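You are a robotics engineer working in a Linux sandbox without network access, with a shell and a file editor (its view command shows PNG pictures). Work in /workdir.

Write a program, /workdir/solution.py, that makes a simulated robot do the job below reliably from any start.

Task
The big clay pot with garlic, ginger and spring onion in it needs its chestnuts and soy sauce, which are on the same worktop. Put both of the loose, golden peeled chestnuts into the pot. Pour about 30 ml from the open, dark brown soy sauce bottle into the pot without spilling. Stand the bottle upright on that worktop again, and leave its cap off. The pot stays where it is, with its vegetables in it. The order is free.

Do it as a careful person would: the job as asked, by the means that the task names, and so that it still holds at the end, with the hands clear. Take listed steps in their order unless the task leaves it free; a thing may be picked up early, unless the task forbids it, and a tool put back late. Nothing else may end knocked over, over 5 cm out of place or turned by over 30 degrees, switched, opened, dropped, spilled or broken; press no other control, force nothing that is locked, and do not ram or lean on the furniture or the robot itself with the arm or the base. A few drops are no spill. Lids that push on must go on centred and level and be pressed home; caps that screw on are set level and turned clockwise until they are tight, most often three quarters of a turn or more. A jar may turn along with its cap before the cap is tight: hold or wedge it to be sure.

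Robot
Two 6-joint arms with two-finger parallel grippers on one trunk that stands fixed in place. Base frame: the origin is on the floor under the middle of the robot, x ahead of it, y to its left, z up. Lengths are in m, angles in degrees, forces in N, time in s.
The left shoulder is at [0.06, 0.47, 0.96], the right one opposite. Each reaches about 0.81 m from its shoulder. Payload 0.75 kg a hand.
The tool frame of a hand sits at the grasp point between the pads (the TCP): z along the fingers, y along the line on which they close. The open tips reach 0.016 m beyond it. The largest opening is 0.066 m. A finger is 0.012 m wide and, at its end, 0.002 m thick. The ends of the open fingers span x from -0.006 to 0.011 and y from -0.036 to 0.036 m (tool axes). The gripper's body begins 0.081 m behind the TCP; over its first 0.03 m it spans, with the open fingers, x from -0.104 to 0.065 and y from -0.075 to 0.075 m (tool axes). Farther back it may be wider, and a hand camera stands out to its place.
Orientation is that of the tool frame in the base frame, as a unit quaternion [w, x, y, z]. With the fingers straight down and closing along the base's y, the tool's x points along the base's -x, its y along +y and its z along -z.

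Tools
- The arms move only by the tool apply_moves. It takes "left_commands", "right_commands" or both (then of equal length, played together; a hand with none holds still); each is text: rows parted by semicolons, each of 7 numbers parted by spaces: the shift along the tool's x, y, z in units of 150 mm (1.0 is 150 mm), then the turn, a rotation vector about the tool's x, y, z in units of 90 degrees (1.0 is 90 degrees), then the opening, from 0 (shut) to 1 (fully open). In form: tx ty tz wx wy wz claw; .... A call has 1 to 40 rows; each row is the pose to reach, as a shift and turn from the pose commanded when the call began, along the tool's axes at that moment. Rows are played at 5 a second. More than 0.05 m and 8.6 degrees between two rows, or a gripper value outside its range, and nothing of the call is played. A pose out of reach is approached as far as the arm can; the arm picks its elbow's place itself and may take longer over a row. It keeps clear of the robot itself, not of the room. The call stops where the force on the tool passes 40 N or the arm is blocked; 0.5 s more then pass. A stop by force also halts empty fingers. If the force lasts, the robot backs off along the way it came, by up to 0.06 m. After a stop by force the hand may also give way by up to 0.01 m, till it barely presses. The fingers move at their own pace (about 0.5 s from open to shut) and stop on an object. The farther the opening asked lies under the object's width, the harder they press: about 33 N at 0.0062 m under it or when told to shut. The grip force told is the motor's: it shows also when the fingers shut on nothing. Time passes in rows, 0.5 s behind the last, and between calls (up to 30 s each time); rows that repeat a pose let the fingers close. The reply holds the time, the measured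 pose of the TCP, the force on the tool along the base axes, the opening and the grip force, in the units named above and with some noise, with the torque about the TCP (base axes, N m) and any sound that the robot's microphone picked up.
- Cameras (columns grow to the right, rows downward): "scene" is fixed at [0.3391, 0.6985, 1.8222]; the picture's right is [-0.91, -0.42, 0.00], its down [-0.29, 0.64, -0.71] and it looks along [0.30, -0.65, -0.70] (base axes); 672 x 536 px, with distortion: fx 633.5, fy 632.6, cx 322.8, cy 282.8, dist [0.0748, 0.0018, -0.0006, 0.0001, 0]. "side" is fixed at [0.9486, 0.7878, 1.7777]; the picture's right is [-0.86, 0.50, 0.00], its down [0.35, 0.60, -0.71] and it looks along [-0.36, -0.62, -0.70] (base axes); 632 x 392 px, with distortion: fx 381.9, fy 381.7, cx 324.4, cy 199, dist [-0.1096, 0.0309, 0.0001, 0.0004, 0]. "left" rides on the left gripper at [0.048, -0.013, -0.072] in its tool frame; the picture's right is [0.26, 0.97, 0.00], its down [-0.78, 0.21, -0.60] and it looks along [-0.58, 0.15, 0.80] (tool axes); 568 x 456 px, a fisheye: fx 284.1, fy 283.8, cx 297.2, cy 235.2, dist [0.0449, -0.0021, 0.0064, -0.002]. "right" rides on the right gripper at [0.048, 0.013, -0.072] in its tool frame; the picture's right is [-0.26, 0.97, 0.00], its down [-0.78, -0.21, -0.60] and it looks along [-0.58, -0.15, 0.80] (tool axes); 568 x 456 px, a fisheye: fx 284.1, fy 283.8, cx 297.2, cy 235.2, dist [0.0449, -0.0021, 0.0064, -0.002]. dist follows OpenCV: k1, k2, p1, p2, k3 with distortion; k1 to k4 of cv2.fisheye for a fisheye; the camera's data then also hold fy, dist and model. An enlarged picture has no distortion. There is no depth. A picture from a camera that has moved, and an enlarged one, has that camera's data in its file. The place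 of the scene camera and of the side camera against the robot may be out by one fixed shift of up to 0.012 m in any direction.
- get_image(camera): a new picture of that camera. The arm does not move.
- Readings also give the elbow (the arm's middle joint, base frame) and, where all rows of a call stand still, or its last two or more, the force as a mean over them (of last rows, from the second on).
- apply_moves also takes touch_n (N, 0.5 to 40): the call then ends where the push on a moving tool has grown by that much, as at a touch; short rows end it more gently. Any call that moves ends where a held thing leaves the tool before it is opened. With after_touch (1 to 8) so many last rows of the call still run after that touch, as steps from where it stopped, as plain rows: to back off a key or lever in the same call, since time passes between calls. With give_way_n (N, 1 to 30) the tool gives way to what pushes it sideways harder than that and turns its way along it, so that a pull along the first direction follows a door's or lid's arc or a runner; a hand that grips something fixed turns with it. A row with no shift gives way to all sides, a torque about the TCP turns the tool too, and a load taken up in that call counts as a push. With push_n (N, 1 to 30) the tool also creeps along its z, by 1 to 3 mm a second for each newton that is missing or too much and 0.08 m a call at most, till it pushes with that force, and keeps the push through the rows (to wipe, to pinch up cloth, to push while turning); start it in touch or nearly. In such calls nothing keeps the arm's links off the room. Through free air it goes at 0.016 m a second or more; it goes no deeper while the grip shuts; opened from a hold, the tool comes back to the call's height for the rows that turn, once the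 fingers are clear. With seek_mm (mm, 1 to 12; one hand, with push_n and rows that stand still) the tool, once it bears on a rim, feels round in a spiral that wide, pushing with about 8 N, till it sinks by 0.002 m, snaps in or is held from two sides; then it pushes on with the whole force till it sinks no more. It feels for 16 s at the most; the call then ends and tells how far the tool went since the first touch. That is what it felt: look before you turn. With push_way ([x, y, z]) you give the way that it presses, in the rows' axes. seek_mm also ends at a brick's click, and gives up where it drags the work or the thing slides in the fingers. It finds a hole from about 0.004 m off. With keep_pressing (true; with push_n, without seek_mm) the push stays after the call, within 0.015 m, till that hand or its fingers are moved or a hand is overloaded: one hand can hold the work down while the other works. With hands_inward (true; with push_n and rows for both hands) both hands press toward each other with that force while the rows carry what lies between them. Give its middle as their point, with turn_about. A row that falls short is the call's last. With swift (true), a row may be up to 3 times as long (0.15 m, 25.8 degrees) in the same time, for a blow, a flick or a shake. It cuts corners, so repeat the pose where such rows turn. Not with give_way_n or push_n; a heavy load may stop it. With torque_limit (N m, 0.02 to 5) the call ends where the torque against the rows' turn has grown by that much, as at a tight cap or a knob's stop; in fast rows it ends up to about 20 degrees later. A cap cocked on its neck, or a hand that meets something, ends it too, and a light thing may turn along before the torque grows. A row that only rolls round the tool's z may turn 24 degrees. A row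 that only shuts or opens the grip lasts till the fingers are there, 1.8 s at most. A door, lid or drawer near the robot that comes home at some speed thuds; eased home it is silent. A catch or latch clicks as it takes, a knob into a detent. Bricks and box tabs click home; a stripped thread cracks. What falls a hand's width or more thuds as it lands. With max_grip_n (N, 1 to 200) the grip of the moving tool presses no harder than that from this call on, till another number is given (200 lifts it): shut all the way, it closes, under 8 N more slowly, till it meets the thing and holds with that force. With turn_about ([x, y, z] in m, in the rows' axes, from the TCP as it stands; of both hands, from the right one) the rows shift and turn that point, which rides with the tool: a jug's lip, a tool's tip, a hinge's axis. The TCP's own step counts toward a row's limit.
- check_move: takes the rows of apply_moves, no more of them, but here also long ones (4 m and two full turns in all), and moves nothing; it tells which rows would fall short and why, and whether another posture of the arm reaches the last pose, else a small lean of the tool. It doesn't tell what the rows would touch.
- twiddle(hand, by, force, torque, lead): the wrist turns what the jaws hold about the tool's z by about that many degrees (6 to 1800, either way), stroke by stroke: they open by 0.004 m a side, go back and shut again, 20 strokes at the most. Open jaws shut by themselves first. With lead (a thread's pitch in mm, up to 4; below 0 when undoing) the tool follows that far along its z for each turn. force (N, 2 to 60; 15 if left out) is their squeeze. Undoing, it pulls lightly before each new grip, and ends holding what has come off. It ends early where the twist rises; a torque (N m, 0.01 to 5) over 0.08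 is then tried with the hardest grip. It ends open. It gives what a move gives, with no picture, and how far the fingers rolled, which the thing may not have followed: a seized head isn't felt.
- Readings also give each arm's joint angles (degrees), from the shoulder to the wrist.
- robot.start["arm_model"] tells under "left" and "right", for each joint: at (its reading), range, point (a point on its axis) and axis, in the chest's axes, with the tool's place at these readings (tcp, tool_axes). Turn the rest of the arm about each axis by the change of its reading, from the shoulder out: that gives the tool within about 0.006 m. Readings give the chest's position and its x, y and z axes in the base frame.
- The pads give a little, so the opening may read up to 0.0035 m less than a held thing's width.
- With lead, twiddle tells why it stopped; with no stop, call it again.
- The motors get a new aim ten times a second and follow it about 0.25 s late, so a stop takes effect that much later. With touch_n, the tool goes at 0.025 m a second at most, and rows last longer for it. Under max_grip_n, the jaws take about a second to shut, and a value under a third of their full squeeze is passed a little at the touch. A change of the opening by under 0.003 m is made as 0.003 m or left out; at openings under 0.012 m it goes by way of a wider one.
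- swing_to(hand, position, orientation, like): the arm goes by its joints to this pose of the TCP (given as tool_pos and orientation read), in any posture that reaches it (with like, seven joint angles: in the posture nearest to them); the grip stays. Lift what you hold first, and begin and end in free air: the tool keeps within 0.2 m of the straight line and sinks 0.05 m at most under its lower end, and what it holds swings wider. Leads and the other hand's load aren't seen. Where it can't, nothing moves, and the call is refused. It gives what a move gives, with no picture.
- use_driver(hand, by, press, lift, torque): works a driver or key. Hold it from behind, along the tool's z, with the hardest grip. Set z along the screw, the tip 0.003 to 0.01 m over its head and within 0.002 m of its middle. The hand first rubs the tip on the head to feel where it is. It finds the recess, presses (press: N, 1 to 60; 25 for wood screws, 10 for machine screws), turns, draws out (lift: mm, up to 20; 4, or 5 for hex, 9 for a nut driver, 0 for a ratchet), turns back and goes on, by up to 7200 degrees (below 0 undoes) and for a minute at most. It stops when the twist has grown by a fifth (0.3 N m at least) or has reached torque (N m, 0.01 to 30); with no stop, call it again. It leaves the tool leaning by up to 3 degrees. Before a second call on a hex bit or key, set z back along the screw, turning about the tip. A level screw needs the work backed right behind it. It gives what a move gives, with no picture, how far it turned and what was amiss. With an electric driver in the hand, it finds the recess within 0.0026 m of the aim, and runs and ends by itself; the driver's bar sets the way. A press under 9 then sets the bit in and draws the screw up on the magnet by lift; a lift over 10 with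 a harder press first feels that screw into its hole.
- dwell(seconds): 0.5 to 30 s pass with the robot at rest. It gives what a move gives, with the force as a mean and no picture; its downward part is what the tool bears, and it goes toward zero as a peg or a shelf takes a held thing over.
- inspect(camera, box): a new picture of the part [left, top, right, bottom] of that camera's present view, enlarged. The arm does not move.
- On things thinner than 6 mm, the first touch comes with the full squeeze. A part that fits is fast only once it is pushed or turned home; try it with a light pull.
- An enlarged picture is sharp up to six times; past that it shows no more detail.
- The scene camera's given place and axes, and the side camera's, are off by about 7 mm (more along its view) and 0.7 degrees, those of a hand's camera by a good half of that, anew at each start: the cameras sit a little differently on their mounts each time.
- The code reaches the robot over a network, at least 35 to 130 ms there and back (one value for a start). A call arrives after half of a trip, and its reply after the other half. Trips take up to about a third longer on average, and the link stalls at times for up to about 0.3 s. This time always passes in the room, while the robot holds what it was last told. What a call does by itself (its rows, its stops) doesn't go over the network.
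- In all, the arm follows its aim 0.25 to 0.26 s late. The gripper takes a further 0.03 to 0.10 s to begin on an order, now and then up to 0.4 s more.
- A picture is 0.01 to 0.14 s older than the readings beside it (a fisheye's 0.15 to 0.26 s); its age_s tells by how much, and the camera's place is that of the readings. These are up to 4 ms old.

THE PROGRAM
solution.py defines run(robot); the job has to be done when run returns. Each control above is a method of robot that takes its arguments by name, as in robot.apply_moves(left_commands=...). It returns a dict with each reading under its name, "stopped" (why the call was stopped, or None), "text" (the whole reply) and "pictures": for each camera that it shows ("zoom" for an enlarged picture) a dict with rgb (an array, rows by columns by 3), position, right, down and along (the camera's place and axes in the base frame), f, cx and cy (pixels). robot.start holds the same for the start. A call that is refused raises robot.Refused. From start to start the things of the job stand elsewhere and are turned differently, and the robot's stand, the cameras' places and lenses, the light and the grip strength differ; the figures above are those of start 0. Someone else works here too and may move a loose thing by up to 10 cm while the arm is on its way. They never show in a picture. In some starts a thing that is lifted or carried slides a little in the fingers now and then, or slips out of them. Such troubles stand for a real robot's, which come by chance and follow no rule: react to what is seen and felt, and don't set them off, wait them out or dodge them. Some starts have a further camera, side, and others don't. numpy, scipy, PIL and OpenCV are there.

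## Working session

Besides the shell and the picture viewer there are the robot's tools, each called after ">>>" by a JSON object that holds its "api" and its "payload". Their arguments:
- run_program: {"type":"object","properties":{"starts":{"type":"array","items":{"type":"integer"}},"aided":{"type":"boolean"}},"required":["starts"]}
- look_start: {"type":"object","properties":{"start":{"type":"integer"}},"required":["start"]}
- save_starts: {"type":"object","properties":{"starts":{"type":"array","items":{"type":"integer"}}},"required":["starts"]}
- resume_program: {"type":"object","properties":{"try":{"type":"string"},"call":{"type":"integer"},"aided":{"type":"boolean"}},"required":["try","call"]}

Start 0 reads:
t: 0.0
left_tool_pos: [0.3003, 0.4702, 1.158]
left_orientation: [-0.003, 0.001, 1.0, 0.0]
left_contact_force: [-0.2, -0.1, -0.2]
left_wrist_torque: [0.03, -0.04, -0.04]
left_grip_width: 0.0659
left_gripper_force: 0.1
left_joint angles: [-0.1, -19.3, 0.0, 90.8, 0.0, 108.9, -0.2]
left_elbow: [0.017, 0.4698, 1.2632]
right_tool_pos: [0.3004, -0.4704, 1.1588]
right_orientation: [-0.003, 0.001, 1.0, -0.001]
right_contact_force: [0.0, -0.4, -0.8]
right_wrist_torque: [0.02, -0.01, 0.01]
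right_grip_width: 0.0659
right_gripper_force: 0.0
right_joint angles: [0.0, -19.3, 0.0, 90.7, -0.1, 108.9, 0.0]
right_elbow: [0.017, -0.47, 1.2631]
chest position: [-0.0, -0.0001, 0.9601]
chest axes: [[1.0, 0.0, 0.0], [0.0, 1.0, 0.0], [0.0, 0.0, 1.0]]
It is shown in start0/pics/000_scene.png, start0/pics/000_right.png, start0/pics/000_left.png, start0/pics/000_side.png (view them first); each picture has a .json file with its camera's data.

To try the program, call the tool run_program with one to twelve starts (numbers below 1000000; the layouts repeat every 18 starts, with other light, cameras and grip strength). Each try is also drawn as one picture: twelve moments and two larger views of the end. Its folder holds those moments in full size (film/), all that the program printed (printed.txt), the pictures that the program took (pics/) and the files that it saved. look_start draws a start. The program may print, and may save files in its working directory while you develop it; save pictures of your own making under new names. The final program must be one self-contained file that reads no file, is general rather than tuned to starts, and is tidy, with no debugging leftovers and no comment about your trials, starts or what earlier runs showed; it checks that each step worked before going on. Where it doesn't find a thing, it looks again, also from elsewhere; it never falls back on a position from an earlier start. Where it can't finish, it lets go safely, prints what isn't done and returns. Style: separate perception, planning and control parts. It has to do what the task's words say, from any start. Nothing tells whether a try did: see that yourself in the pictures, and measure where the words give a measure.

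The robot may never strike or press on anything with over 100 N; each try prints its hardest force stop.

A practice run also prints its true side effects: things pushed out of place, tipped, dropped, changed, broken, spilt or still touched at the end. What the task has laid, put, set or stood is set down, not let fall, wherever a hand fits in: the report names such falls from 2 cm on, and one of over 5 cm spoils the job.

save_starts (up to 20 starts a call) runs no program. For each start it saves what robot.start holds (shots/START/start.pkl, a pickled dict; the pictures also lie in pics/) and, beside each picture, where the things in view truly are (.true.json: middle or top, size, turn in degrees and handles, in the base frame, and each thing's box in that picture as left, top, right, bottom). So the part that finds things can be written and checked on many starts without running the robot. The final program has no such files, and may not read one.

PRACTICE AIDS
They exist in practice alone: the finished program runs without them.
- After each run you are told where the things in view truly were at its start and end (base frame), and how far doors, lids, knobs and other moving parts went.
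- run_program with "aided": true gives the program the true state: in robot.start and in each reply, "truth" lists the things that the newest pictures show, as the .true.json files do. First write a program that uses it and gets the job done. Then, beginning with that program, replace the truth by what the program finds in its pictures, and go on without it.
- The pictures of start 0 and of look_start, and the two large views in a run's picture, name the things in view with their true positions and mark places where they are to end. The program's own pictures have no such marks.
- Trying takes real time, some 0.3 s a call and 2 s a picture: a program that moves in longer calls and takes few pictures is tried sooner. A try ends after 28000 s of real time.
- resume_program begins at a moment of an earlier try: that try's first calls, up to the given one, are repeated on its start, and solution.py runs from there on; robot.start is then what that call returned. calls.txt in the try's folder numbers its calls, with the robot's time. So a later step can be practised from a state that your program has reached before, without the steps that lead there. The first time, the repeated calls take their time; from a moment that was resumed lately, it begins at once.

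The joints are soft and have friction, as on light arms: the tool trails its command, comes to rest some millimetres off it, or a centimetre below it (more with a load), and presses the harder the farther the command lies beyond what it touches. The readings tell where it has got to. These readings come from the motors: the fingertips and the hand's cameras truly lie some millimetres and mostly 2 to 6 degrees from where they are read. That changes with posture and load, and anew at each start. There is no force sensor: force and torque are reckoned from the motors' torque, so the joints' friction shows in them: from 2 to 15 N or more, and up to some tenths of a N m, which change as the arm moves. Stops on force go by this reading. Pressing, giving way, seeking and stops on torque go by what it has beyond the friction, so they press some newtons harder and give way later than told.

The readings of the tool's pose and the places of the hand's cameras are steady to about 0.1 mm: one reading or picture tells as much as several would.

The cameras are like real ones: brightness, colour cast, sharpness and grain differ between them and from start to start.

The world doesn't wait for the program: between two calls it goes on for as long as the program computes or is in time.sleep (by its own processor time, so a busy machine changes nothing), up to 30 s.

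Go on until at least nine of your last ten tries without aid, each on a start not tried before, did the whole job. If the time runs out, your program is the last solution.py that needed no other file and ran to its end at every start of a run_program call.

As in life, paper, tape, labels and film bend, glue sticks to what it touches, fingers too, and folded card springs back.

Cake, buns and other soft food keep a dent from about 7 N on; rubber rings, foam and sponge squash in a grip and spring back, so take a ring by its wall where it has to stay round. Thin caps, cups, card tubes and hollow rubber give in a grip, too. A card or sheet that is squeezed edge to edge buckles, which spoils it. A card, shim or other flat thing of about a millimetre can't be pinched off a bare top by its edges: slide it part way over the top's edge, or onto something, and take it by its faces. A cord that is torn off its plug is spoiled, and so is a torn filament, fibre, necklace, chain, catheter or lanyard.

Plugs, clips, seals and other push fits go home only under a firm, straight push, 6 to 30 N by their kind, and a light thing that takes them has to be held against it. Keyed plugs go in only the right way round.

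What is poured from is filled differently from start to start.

```bash
cd /workdir; ls -laR . | head -60; nproc; free -g; python3 -c "import numpy, scipy, cv2, PIL; print(numpy.__version__, scipy.__version__, cv2.__version__, PIL.__version__)"; python3 --version; pip list 2>/dev/null
```

```text
.:
total 16
drwxr-xr-x  4 agent agent 4096 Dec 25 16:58 .
drwxr-xr-x 22 root  root  4096 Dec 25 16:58 ..
drwxr-xr-x  2 agent agent 4096 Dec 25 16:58 pics
drwxr-xr-x  3 agent agent 4096 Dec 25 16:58 start0

./pics:
total 8
drwxr-xr-x 2 agent agent 4096 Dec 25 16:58 .
drwxr-xr-x 4 agent agent 4096 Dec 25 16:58 ..

./start0:
total 12
drwxr-xr-x 3 agent agent 4096 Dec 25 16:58 .
drwxr-xr-x 4 agent agent 4096 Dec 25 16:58 ..
drwxr-xr-x 2 agent agent 4096 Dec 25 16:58 pics

./start0/pics:
total 1636
drwxr-xr-x 2 agent agent   4096 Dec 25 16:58 .
drwxr-xr-x 3 agent agent   4096 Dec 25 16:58 ..
-rw-r--r-- 1 agent agent    273 Jan  1  1970 000_left.json
-rw-r--r-- 1 agent agent 320456 Jan  1  1970 000_left.png
-rw-r--r-- 1 agent agent    276 Jan  1  1970 000_right.json
-rw-r--r-- 1 agent agent 379536 Jan  1  1970 000_right.png
-rw-r--r-- 1 agent agent    277 Jan  1  1970 000_scene.json
-rw-r--r-- 1 agent agent 509953 Jan  1  1970 000_scene.png
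-rw-r--r-- 1 agent agent    273 Jan  1  1970 000_side.json
-rw-r--r-- 1 agent agent 431079 Jan  1  1970 000_side.png
2
               total        used        free      shared  buff/cache   available
Mem:               3           0           3           0           0           3
Swap:              0           0           0
2.3.5 1.16.1 4.12.0 12.3.0
Python 3.13.15
```

View /workdir/start0/pics/000_scene.png

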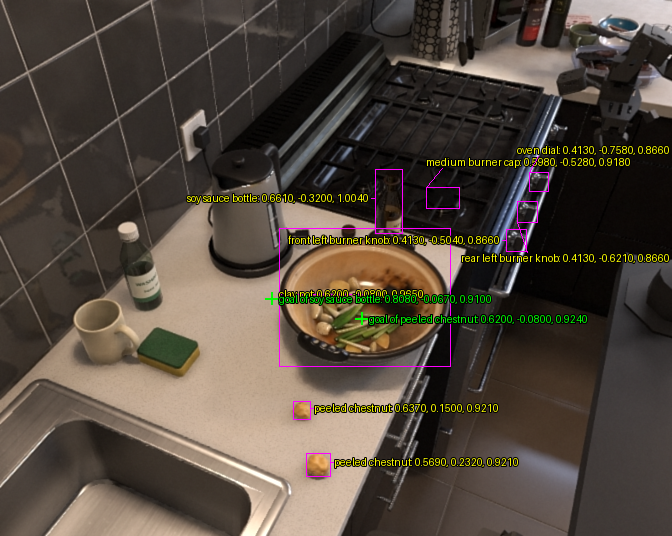

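View /workdir/start0/pics/000_side.png

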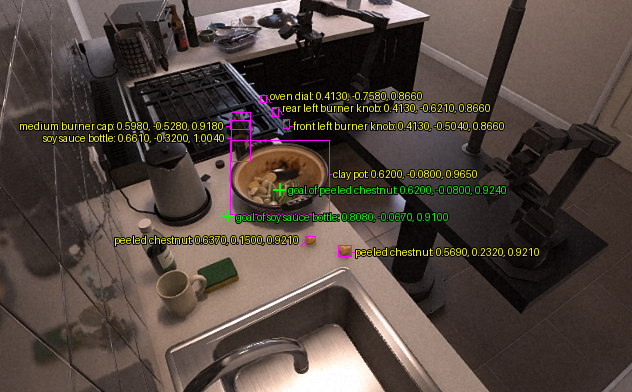

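View /workdir/start0/pics/000_left.png

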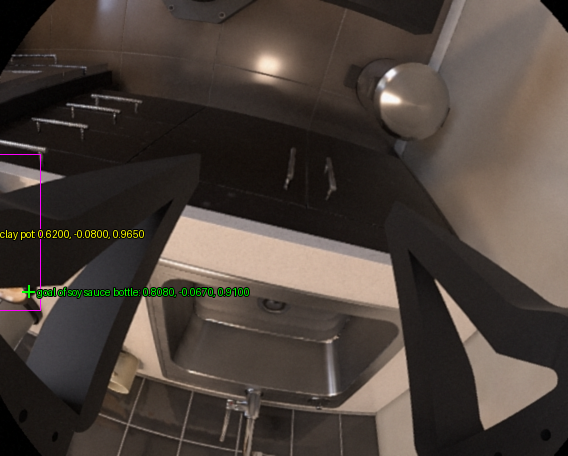

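View /workdir/start0/pics/000_right.png

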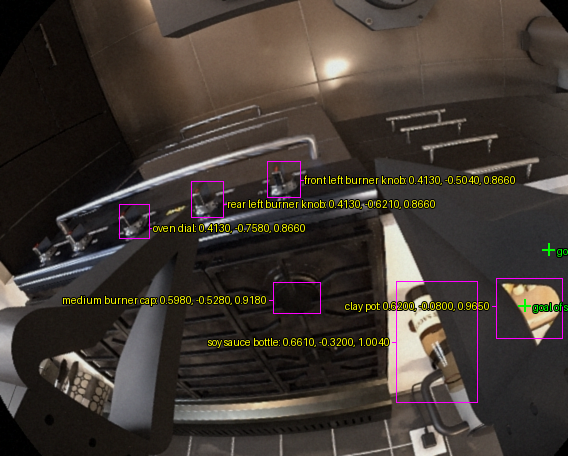

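>>> {"api": "save_starts", "payload": {"starts": [0,1,2,3,4,5,6,7,8,9,10,11,12,13,14,15,16,17]}}

```text
shots/0: start.pkl, pics/000_scene.true.json, pics/000_right.true.json, pics/000_left.true.json, pics/000_side.true.json
shots/1: start.pkl, pics/000_scene.true.json, pics/000_right.true.json, pics/000_left.true.json, pics/000_side.true.json
shots/2: start.pkl, pics/000_scene.true.json, pics/000_right.true.json, pics/000_left.true.json, pics/000_side.true.json
shots/3: start.pkl, pics/000_scene.true.json, pics/000_right.true.json, pics/000_left.true.json, pics/000_side.true.json
shots/4: start.pkl, pics/000_scene.true.json, pics/000_right.true.json, pics/000_left.true.json, pics/000_side.true.json
shots/5: start.pkl, pics/000_scene.true.json, pics/000_right.true.json, pics/000_left.true.json, pics/000_side.true.json
shots/6: start.pkl, pics/000_scene.true.json, pics/000_right.true.json, pics/000_left.true.json, pics/000_side.true.json
shots/7: start.pkl, pics/000_scene.true.json, pics/000_right.true.json, pics/000_left.true.json, pics/000_side.true.json
shots/8: start.pkl, pics/000_scene.true.json, pics/000_right.true.json, pics/000_left.true.json, pics/000_side.true.json
shots/9: start.pkl, pics/000_scene.true.json, pics/000_right.true.json, pics/000_left.true.json, pics/000_side.true.json
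shots/10: start.pkl, pics/000_scene.true.json, pics/000_right.true.json, pics/000_left.true.json, pics/000_side.true.json
shots/11: start.pkl, pics/000_scene.true.json, pics/000_right.true.json, pics/000_left.true.json, pics/000_side.true.json
shots/12: start.pkl, pics/000_scene.true.json, pics/000_right.true.json, pics/000_left.true.json, pics/000_side.true.json
shots/13: start.pkl, pics/000_scene.true.json, pics/000_right.true.json, pics/000_left.true.json, pics/000_side.true.json
shots/14: start.pkl, pics/000_scene.true.json, pics/000_right.true.json, pics/000_left.true.json, pics/000_side.true.json
shots/15: start.pkl, pics/000_scene.true.json, pics/000_right.true.json, pics/000_left.true.json, pics/000_side.true.json
shots/16: start.pkl, pics/000_scene.true.json, pics/000_right.true.json, pics/000_left.true.json, pics/000_side.true.json
shots/17: start.pkl, pics/000_scene.true.json, pics/000_right.true.json, pics/000_left.true.json, pics/000_side.true.json
```

```bash
cd /workdir; cat start0/pics/*.json; ls -R shots | head -40
```

```text
{"position": [0.2531, 0.457, 1.2318], "right": [-0.2538, 0.9672, 0.0021], "down": [0.7805, 0.2035, 0.5912], "along": [0.5713, 0.1517, -0.8066], "f": 284.1, "cx": 297.2, "cy": 235.2, "fy": 283.8, "dist": [0.0449, -0.0021, 0.0064, -0.002], "model": "fisheye", "age_s": 0.246}{"position": [0.2521, -0.4564, 1.2313], "right": [0.2589, 0.9659, -0.0031], "down": [0.7785, -0.2068, 0.5926], "along": [0.5717, -0.1559, -0.8054], "f": 284.1, "cx": 297.2, "cy": 235.2, "fy": 283.8, "dist": [0.0449, -0.0021, 0.0064, -0.002], "model": "fisheye", "age_s": 0.19}{"position": [0.3391, 0.6985, 1.8222], "right": [-0.9082, -0.4185, 0.0], "down": [-0.2929, 0.6356, -0.7143], "along": [0.2989, -0.6487, -0.6998], "f": 633.5, "cx": 322.8, "cy": 282.8, "fy":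 632.6, "dist": [0.0748, 0.0018, -0.0006, 0.0001, 0], "model": "radial", "age_s": 0.045}{"position": [0.9486, 0.7878, 1.7777], "right": [-0.8641, 0.5033, 0.0], "down": [0.3523, 0.6049, -0.7142], "along": [-0.3594, -0.6171, -0.7], "f": 381.9, "cx": 324.4, "cy": 199.0, "fy": 381.7, "dist": [-0.1096, 0.0309, 0.0001, 0.0004, 0], "model": "radial", "age_s": 0.024}shots:
0
1
10
11
12
13
14
15
16
17
2
3
4
5
6
7
8
9

shots/0:
pics
start.pkl

shots/0/pics:
000_left.json
000_left.png
000_left.true.json
000_right.json
000_right.png
000_right.true.json
000_scene.json
000_scene.png
000_scene.true.json
000_side.json
000_side.png
000_side.true.json

shots/1:
pics
```

```bash
cd /workdir; cat shots/0/pics/000_scene.true.json; echo; python3 -c "
import pickle
s=pickle.load(open('shots/0/start.pkl','rb'))
for k,v in s.items():
    if k=='pictures':
        for c,p in v.items(): print(c,{kk:(vv if kk!='rgb' else vv.shape) for kk,vv in p.items()})
    else: print(k,repr(v))
"
```

```text
{"time_s": 0.0, "things": [{"name": "peeled chestnut", "centre": [0.569, 0.232, 0.921], "size": [0.035, 0.038, 0.024], "yaw": 56.0, "tilt": 10, "foot_top_z": [0.906, 0.937], "box": [306, 453, 330, 476]}, {"name": "clay pot", "centre": [0.62, -0.08, 0.965], "size": [0.31, 0.35, 0.109], "yaw": 180.0, "tilt": 0, "foot_top_z": [0.91, 1.019], "handles": [[0.623, -0.243, 1.006], [0.635, 0.082, 1.006]], "box": [279, 228, 450, 366]}, {"name": "peeled chestnut", "centre": [0.637, 0.15, 0.921], "size": [0.03, 0.031, 0.024], "yaw": 43.0, "tilt": 11, "foot_top_z": [0.905, 0.936], "box": [293, 401, 310, 419]}, {"name": "soy sauce bottle", "centre": [0.661, -0.32, 1.004], "size": [0.054, 0.054, 0.188], "yaw": -67.0, "tilt": 0, "foot_top_z": [0.91, 1.098], "box": [375, 169, 402, 233]}, {"name": "sink unit worktop", "top":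 [0.808, -0.067, 0.91], "size": [0.612, 0.596], "yaw": -90.0}, {"name": "front left burner knob", "centre": [0.413, -0.504, 0.866], "handles": [[0.401, -0.504, 0.866]], "moves": "turns", "axis": [-1.0, 0.0, 0.0], "pivot": [0.426, -0.504, 0.866], "now": 0.0, "shut_open": [0.0, 270.0], "box": [506, 229, 526, 251]}, {"name": "rear left burner knob", "centre": [0.413, -0.621, 0.866], "handles": [[0.401, -0.621, 0.866]], "moves": "turns", "axis": [-1.0, 0.0, 0.0], "pivot": [0.426, -0.621, 0.866], "now": 0.0, "shut_open": [0.0, 270.0], "box": [517, 201, 537, 222]}, {"name": "medium burner cap", "centre": [0.598, -0.528, 0.918], "size": [0.076, 0.076, 0.007], "yaw": -180.0, "tilt": 0, "foot_top_z": [0.914, 0.921], "box": [426, 187, 459, 208]}, {"name": "oven dial", "centre": [0.413, -0.758, 0.866], "handles": [[0.401, -0.758, 0.866]], "moves": "turns", "axis": [-1.0, 0.0, 0.0], "pivot": [0.426, -0.758, 0.866], "now": 0.0, "shut_open": [0.0, 270.0], "box": [529, 172, 548, 191]}]}
stopped None
text 't: 0.0\nleft_tool_pos: [0.3003, 0.4702, 1.158]\nleft_orientation: [-0.003, 0.001, 1.0, 0.0]\nleft_contact_force: [-0.2, -0.1, -0.2]\nleft_wrist_torque: [0.03, -0.04, -0.04]\nleft_grip_width: 0.0659\nleft_gripper_force: 0.1\nleft_joint angles: [-0.1, -19.3, 0.0, 90.8, 0.0, 108.9, -0.2]\nleft_elbow: [0.017, 0.4698, 1.2632]\nright_tool_pos: [0.3004, -0.4704, 1.1588]\nright_orientation: [-0.003, 0.001, 1.0, -0.001]\nright_contact_force: [0.0, -0.4, -0.8]\nright_wrist_torque: [0.02, -0.01, 0.01]\nright_grip_width: 0.0659\nright_gripper_force: 0.0\nright_joint angles: [0.0, -19.3, 0.0, 90.7, -0.1, 108.9, 0.0]\nright_elbow: [0.017, -0.47, 1.2631]\nchest position: [-0.0, -0.0001, 0.9601]\nchest axes: [[1.0, 0.0, 0.0], [0.0, 1.0, 0.0], [0.0, 0.0, 1.0]]'
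t 0.0
left_tool_pos [0.3003, 0.4702, 1.158]
left_orientation [-0.003, 0.001, 1.0, 0.0]
left_contact_force [-0.2, -0.1, -0.2]
left_wrist_torque [0.03, -0.04, -0.04]
left_grip_width 0.0659
left_gripper_force 0.1
left_joint angles [-0.1, -19.3, 0.0, 90.8, 0.0, 108.9, -0.2]
left_elbow [0.017, 0.4698, 1.2632]
right_tool_pos [0.3004, -0.4704, 1.1588]
right_orientation [-0.003, 0.001, 1.0, -0.001]
right_contact_force [0.0, -0.4, -0.8]
right_wrist_torque [0.02, -0.01, 0.01]
right_grip_width 0.0659
right_gripper_force 0.0
right_joint angles [0.0, -19.3, 0.0, 90.7, -0.1, 108.9, 0.0]
right_elbow [0.017, -0.47, 1.2631]
chest position [-0.0, -0.0001, 0.9601]
chest axes [[1.0, 0.0, 0.0], [0.0, 1.0, 0.0], [0.0, 0.0, 1.0]]
scene {'position': array([0.3391, 0.6985, 1.8222]), 'right': array([-0.9082, -0.4185,  0.    ]), 'down': array([-0.2929,  0.6356, -0.7143]), 'along': array([ 0.2989, -0.6487, -0.6998]), 'f': 633.5, 'cx': 322.8, 'cy': 282.8, 'fy': 632.6, 'dist': array([ 0.0748,  0.0018, -0.0006,  0.0001,  0.    ]), 'model': 'radial', 'age_s': 0.045, 'rgb': (536, 672, 3)}
right {'position': array([ 0.2521, -0.4564,  1.2313]), 'right': array([ 0.2589,  0.9659, -0.0031]), 'down': array([ 0.7785, -0.2068,  0.5926]), 'along': array([ 0.5717, -0.1559, -0.8054]), 'f': 284.1, 'cx': 297.2, 'cy': 235.2, 'fy': 283.8, 'dist': array([ 0.0449, -0.0021,  0.0064, -0.002 ]), 'model': 'fisheye', 'age_s': 0.19, 'rgb': (456, 568, 3)}
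left {'position': array([0.2531, 0.457 , 1.2318]), 'right': array([-0.2538,  0.9672,  0.0021]), 'down': array([0.7805, 0.2035, 0.5912]), 'along': array([ 0.5713,  0.1517, -0.8066]), 'f': 284.1, 'cx': 297.2, 'cy': 235.2, 'fy': 283.8, 'dist': array([ 0.0449, -0.0021,  0.0064, -0.002 ]), 'model': 'fisheye', 'age_s': 0.246, 'rgb': (456, 568, 3)}
side {'position': array([0.9486, 0.7878, 1.7777]), 'right': array([-0.8641,  0.5033,  0.    ]), 'down': array([ 0.3523,  0.6049, -0.7142]), 'along': array([-0.3594, -0.6171, -0.7   ]), 'f': 381.9, 'cx': 324.4, 'cy': 199.0, 'fy': 381.7, 'dist': array([-1.096e-01,  3.090e-02,  1.000e-04,  4.000e-04,  0.000e+00]), 'model': 'radial', 'age_s': 0.024, 'rgb': (392, 632, 3)}
arm_model {'left': {'at': [-0.1, -19.25, 0.0, 90.79, 0.04, 108.91, -0.21], 'range': [[-175.0, 175.0], [-104.0, 70.0], [0.0, 0.0], [2.0, 178.0], [-175.0, 175.0], [-105.0, 126.0], [-175.0, 175.0]], 'point': [[0.06, 0.47, -0.048], [0.06, 0.47, 0.0], [0.06, 0.47, 0.0], [0.0173, 0.4699, 0.3029], [0.207, 0.4703, 0.3662], [0.3019, 0.4704, 0.3979], [0.301, 0.4704, 0.2931]], 'axis': [[0.0, 0.0, -1.0], [-0.0017, 1.0, 0.0], [0.0, 0.0, 0.0], [-0.0017, 1.0, 0.0], [-0.9485, -0.0016, -0.3167], [-0.0015, 1.0, -0.0006], [0.0079, 0.0006, 1.0]], 'slides': [False, False, False, False, False, False, False], 'tcp': [0.3004, 0.4703, 0.1981], 'tool_axes': [[-1.0, 0.0013, 0.0071], [0.0013, 1.0, -0.0006], [-0.0071, -0.0006, -1.0]]}, 'right': {'at': [-0.02, -19.29, 0.0, 90.74, -0.15, 108.9, 0.0], 'range': [[-175.0, 175.0], [-104.0, 70.0], [0.0, 0.0], [2.0, 178.0], [-175.0, 175.0], [-105.0, 126.0], [-175.0, 175.0]], 'point': [[0.06, -0.47, -0.0481], [0.06, -0.47, 0.0], [0.06, -0.47, 0.0], [0.0171, -0.47, 0.3028], [0.2067, -0.4701, 0.3664], [0.3015, -0.4701, 0.3982], [0.3009, -0.4703, 0.2935]], 'axis':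 [[0.0, 0.0, 1.0], [0.0004, 1.0, 0.0], [0.0, 0.0, 0.0], [0.0004, 1.0, 0.0], [0.9481, -0.0004, 0.3181], [0.0012, 1.0, -0.0024], [-0.0061, -0.0024, -1.0]], 'slides': [False, False, False, False, False, False, False], 'tcp': [0.3004, -0.4706, 0.1985], 'tool_axes': [[-1.0, 0.002, 0.0053], [0.002, 1.0, -0.0024], [-0.0053, -0.0024, -1.0]]}}
```

```bash
cd /workdir; mkdir -p dev; cat > dev/mont.py <<'E'
import pickle,cv2,numpy as np,sys
def load(i): return pickle.load(open(f'/workdir/shots/{i}/start.pkl','rb'))
for g in range(3):
    ims=[]
    for i in range(g*6,g*6+6):
        im=load(i)['pictures']['scene']['rgb'][...,::-1].copy()
        im=cv2.resize(im,(672,536)) if im.shape[:2]!=(536,672) else im
        cv2.putText(im,str(i),(10,30),0,1,(0,255,255),2)
        ims.append(im)
    cv2.imwrite(f'/workdir/dev/m{g}.png',np.vstack([np.hstack(ims[:3]),np.hstack(ims[3:])]))
for i in range(18):
    s=load(i)
    print(i,[(c,p['rgb'].shape,np.round(p['position'],2).tolist(),round(p['f'])) for c,p in s['pictures'].items() if c in('scene','side')], s['chest position'])
E
python3 dev/mont.py
```

```text
0 [('scene', (536, 672, 3), [0.34, 0.7, 1.82], 634), ('side', (392, 632, 3), [0.95, 0.79, 1.78], 382)] [-0.0, -0.0001, 0.9601]
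1 [('scene', (536, 672, 3), [0.86, 0.66, 1.92], 493), ('side', (392, 632, 3), [0.23, 0.77, 1.67], 482)] [0.0, -0.0002, 0.96]
2 [('scene', (536, 672, 3), [0.32, 0.79, 1.71], 635), ('side', (392, 632, 3), [0.31, -1.14, 1.84], 480)] [-0.0001, 0.0, 0.96]
3 [('scene', (536, 672, 3), [0.26, 0.79, 1.98], 674), ('side', (392, 632, 3), [0.86, 0.87, 1.99], 366)] [0.0, -0.0, 0.9599]
4 [('scene', (536, 672, 3), [0.3, 0.69, 1.81], 575), ('side', (392, 632, 3), [0.93, 0.88, 1.66], 377)] [-0.0001, -0.0, 0.9599]
5 [('scene', (536, 672, 3), [0.24, 0.55, 1.87], 543), ('side', (392, 632, 3), [0.81, 0.78, 1.75], 372)] [0.0, -0.0, 0.96]
6 [('scene', (536, 672, 3), [0.79, 0.65, 1.91], 508), ('side', (392, 632, 3), [0.18, 0.62, 1.77], 464)] [-0.0001, -0.0, 0.9601]
7 [('scene', (536, 672, 3), [0.94, 0.81, 1.65], 530), ('side', (392, 632, 3), [0.25, 0.73, 1.66], 464)] [-0.0001, 0.0, 0.96]
8 [('scene', (536, 672, 3), [0.58, 0.59, 1.97], 594), ('side', (392, 632, 3), [0.56, -0.72, 1.92], 480)] [0.0001, 0.0001, 0.9599]
9 [('scene', (536, 672, 3), [0.91, 0.75, 1.84], 482), ('side', (392, 632, 3), [-0.1, 0.64, 2.08], 480)] [-0.0, -0.0001, 0.9598]
10 [('scene', (536, 672, 3), [0.23, 0.61, 1.82], 546), ('side', (392, 632, 3), [0.84, 0.72, 1.82], 350)] [0.0001, -0.0, 0.9599]
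11 [('scene', (536, 672, 3), [0.83, 0.76, 1.78], 533), ('side', (392, 632, 3), [0.05, 0.85, 1.99], 480)] [-0.0001, -0.0, 0.9598]
12 [('scene', (536, 672, 3), [0.73, 0.83, 1.66], 568), ('side', (392, 632, 3), [0.94, 0.17, 2.12], 277)] [0.0001, -0.0, 0.9601]
13 [('scene', (536, 672, 3), [0.55, 0.77, 1.83], 580), ('side', (392, 632, 3), [0.12, -0.87, 2.06], 480)] [0.0001, -0.0, 0.96]
14 [('scene', (536, 672, 3), [0.15, 0.57, 1.82], 610), ('side', (392, 632, 3), [0.72, 0.79, 1.82], 431)] [-0.0, 0.0, 0.9602]
15 [('scene', (536, 672, 3), [0.74, 0.72, 1.88], 582), ('side', (392, 632, 3), [0.04, 0.75, 2.11], 480)] [-0.0001, -0.0001, 0.96]
16 [('scene', (536, 672, 3), [0.7, 0.85, 1.66], 548), ('side', (392, 632, 3), [-0.16, 0.81, 1.84], 480)] [-0.0001, 0.0, 0.9601]
17 [('scene', (536, 672, 3), [0.65, -0.64, 1.95], 740), ('side', (392, 632, 3), [0.27, 0.48, 1.95], 470)] [-0.0001, -0.0001, 0.9601]
```

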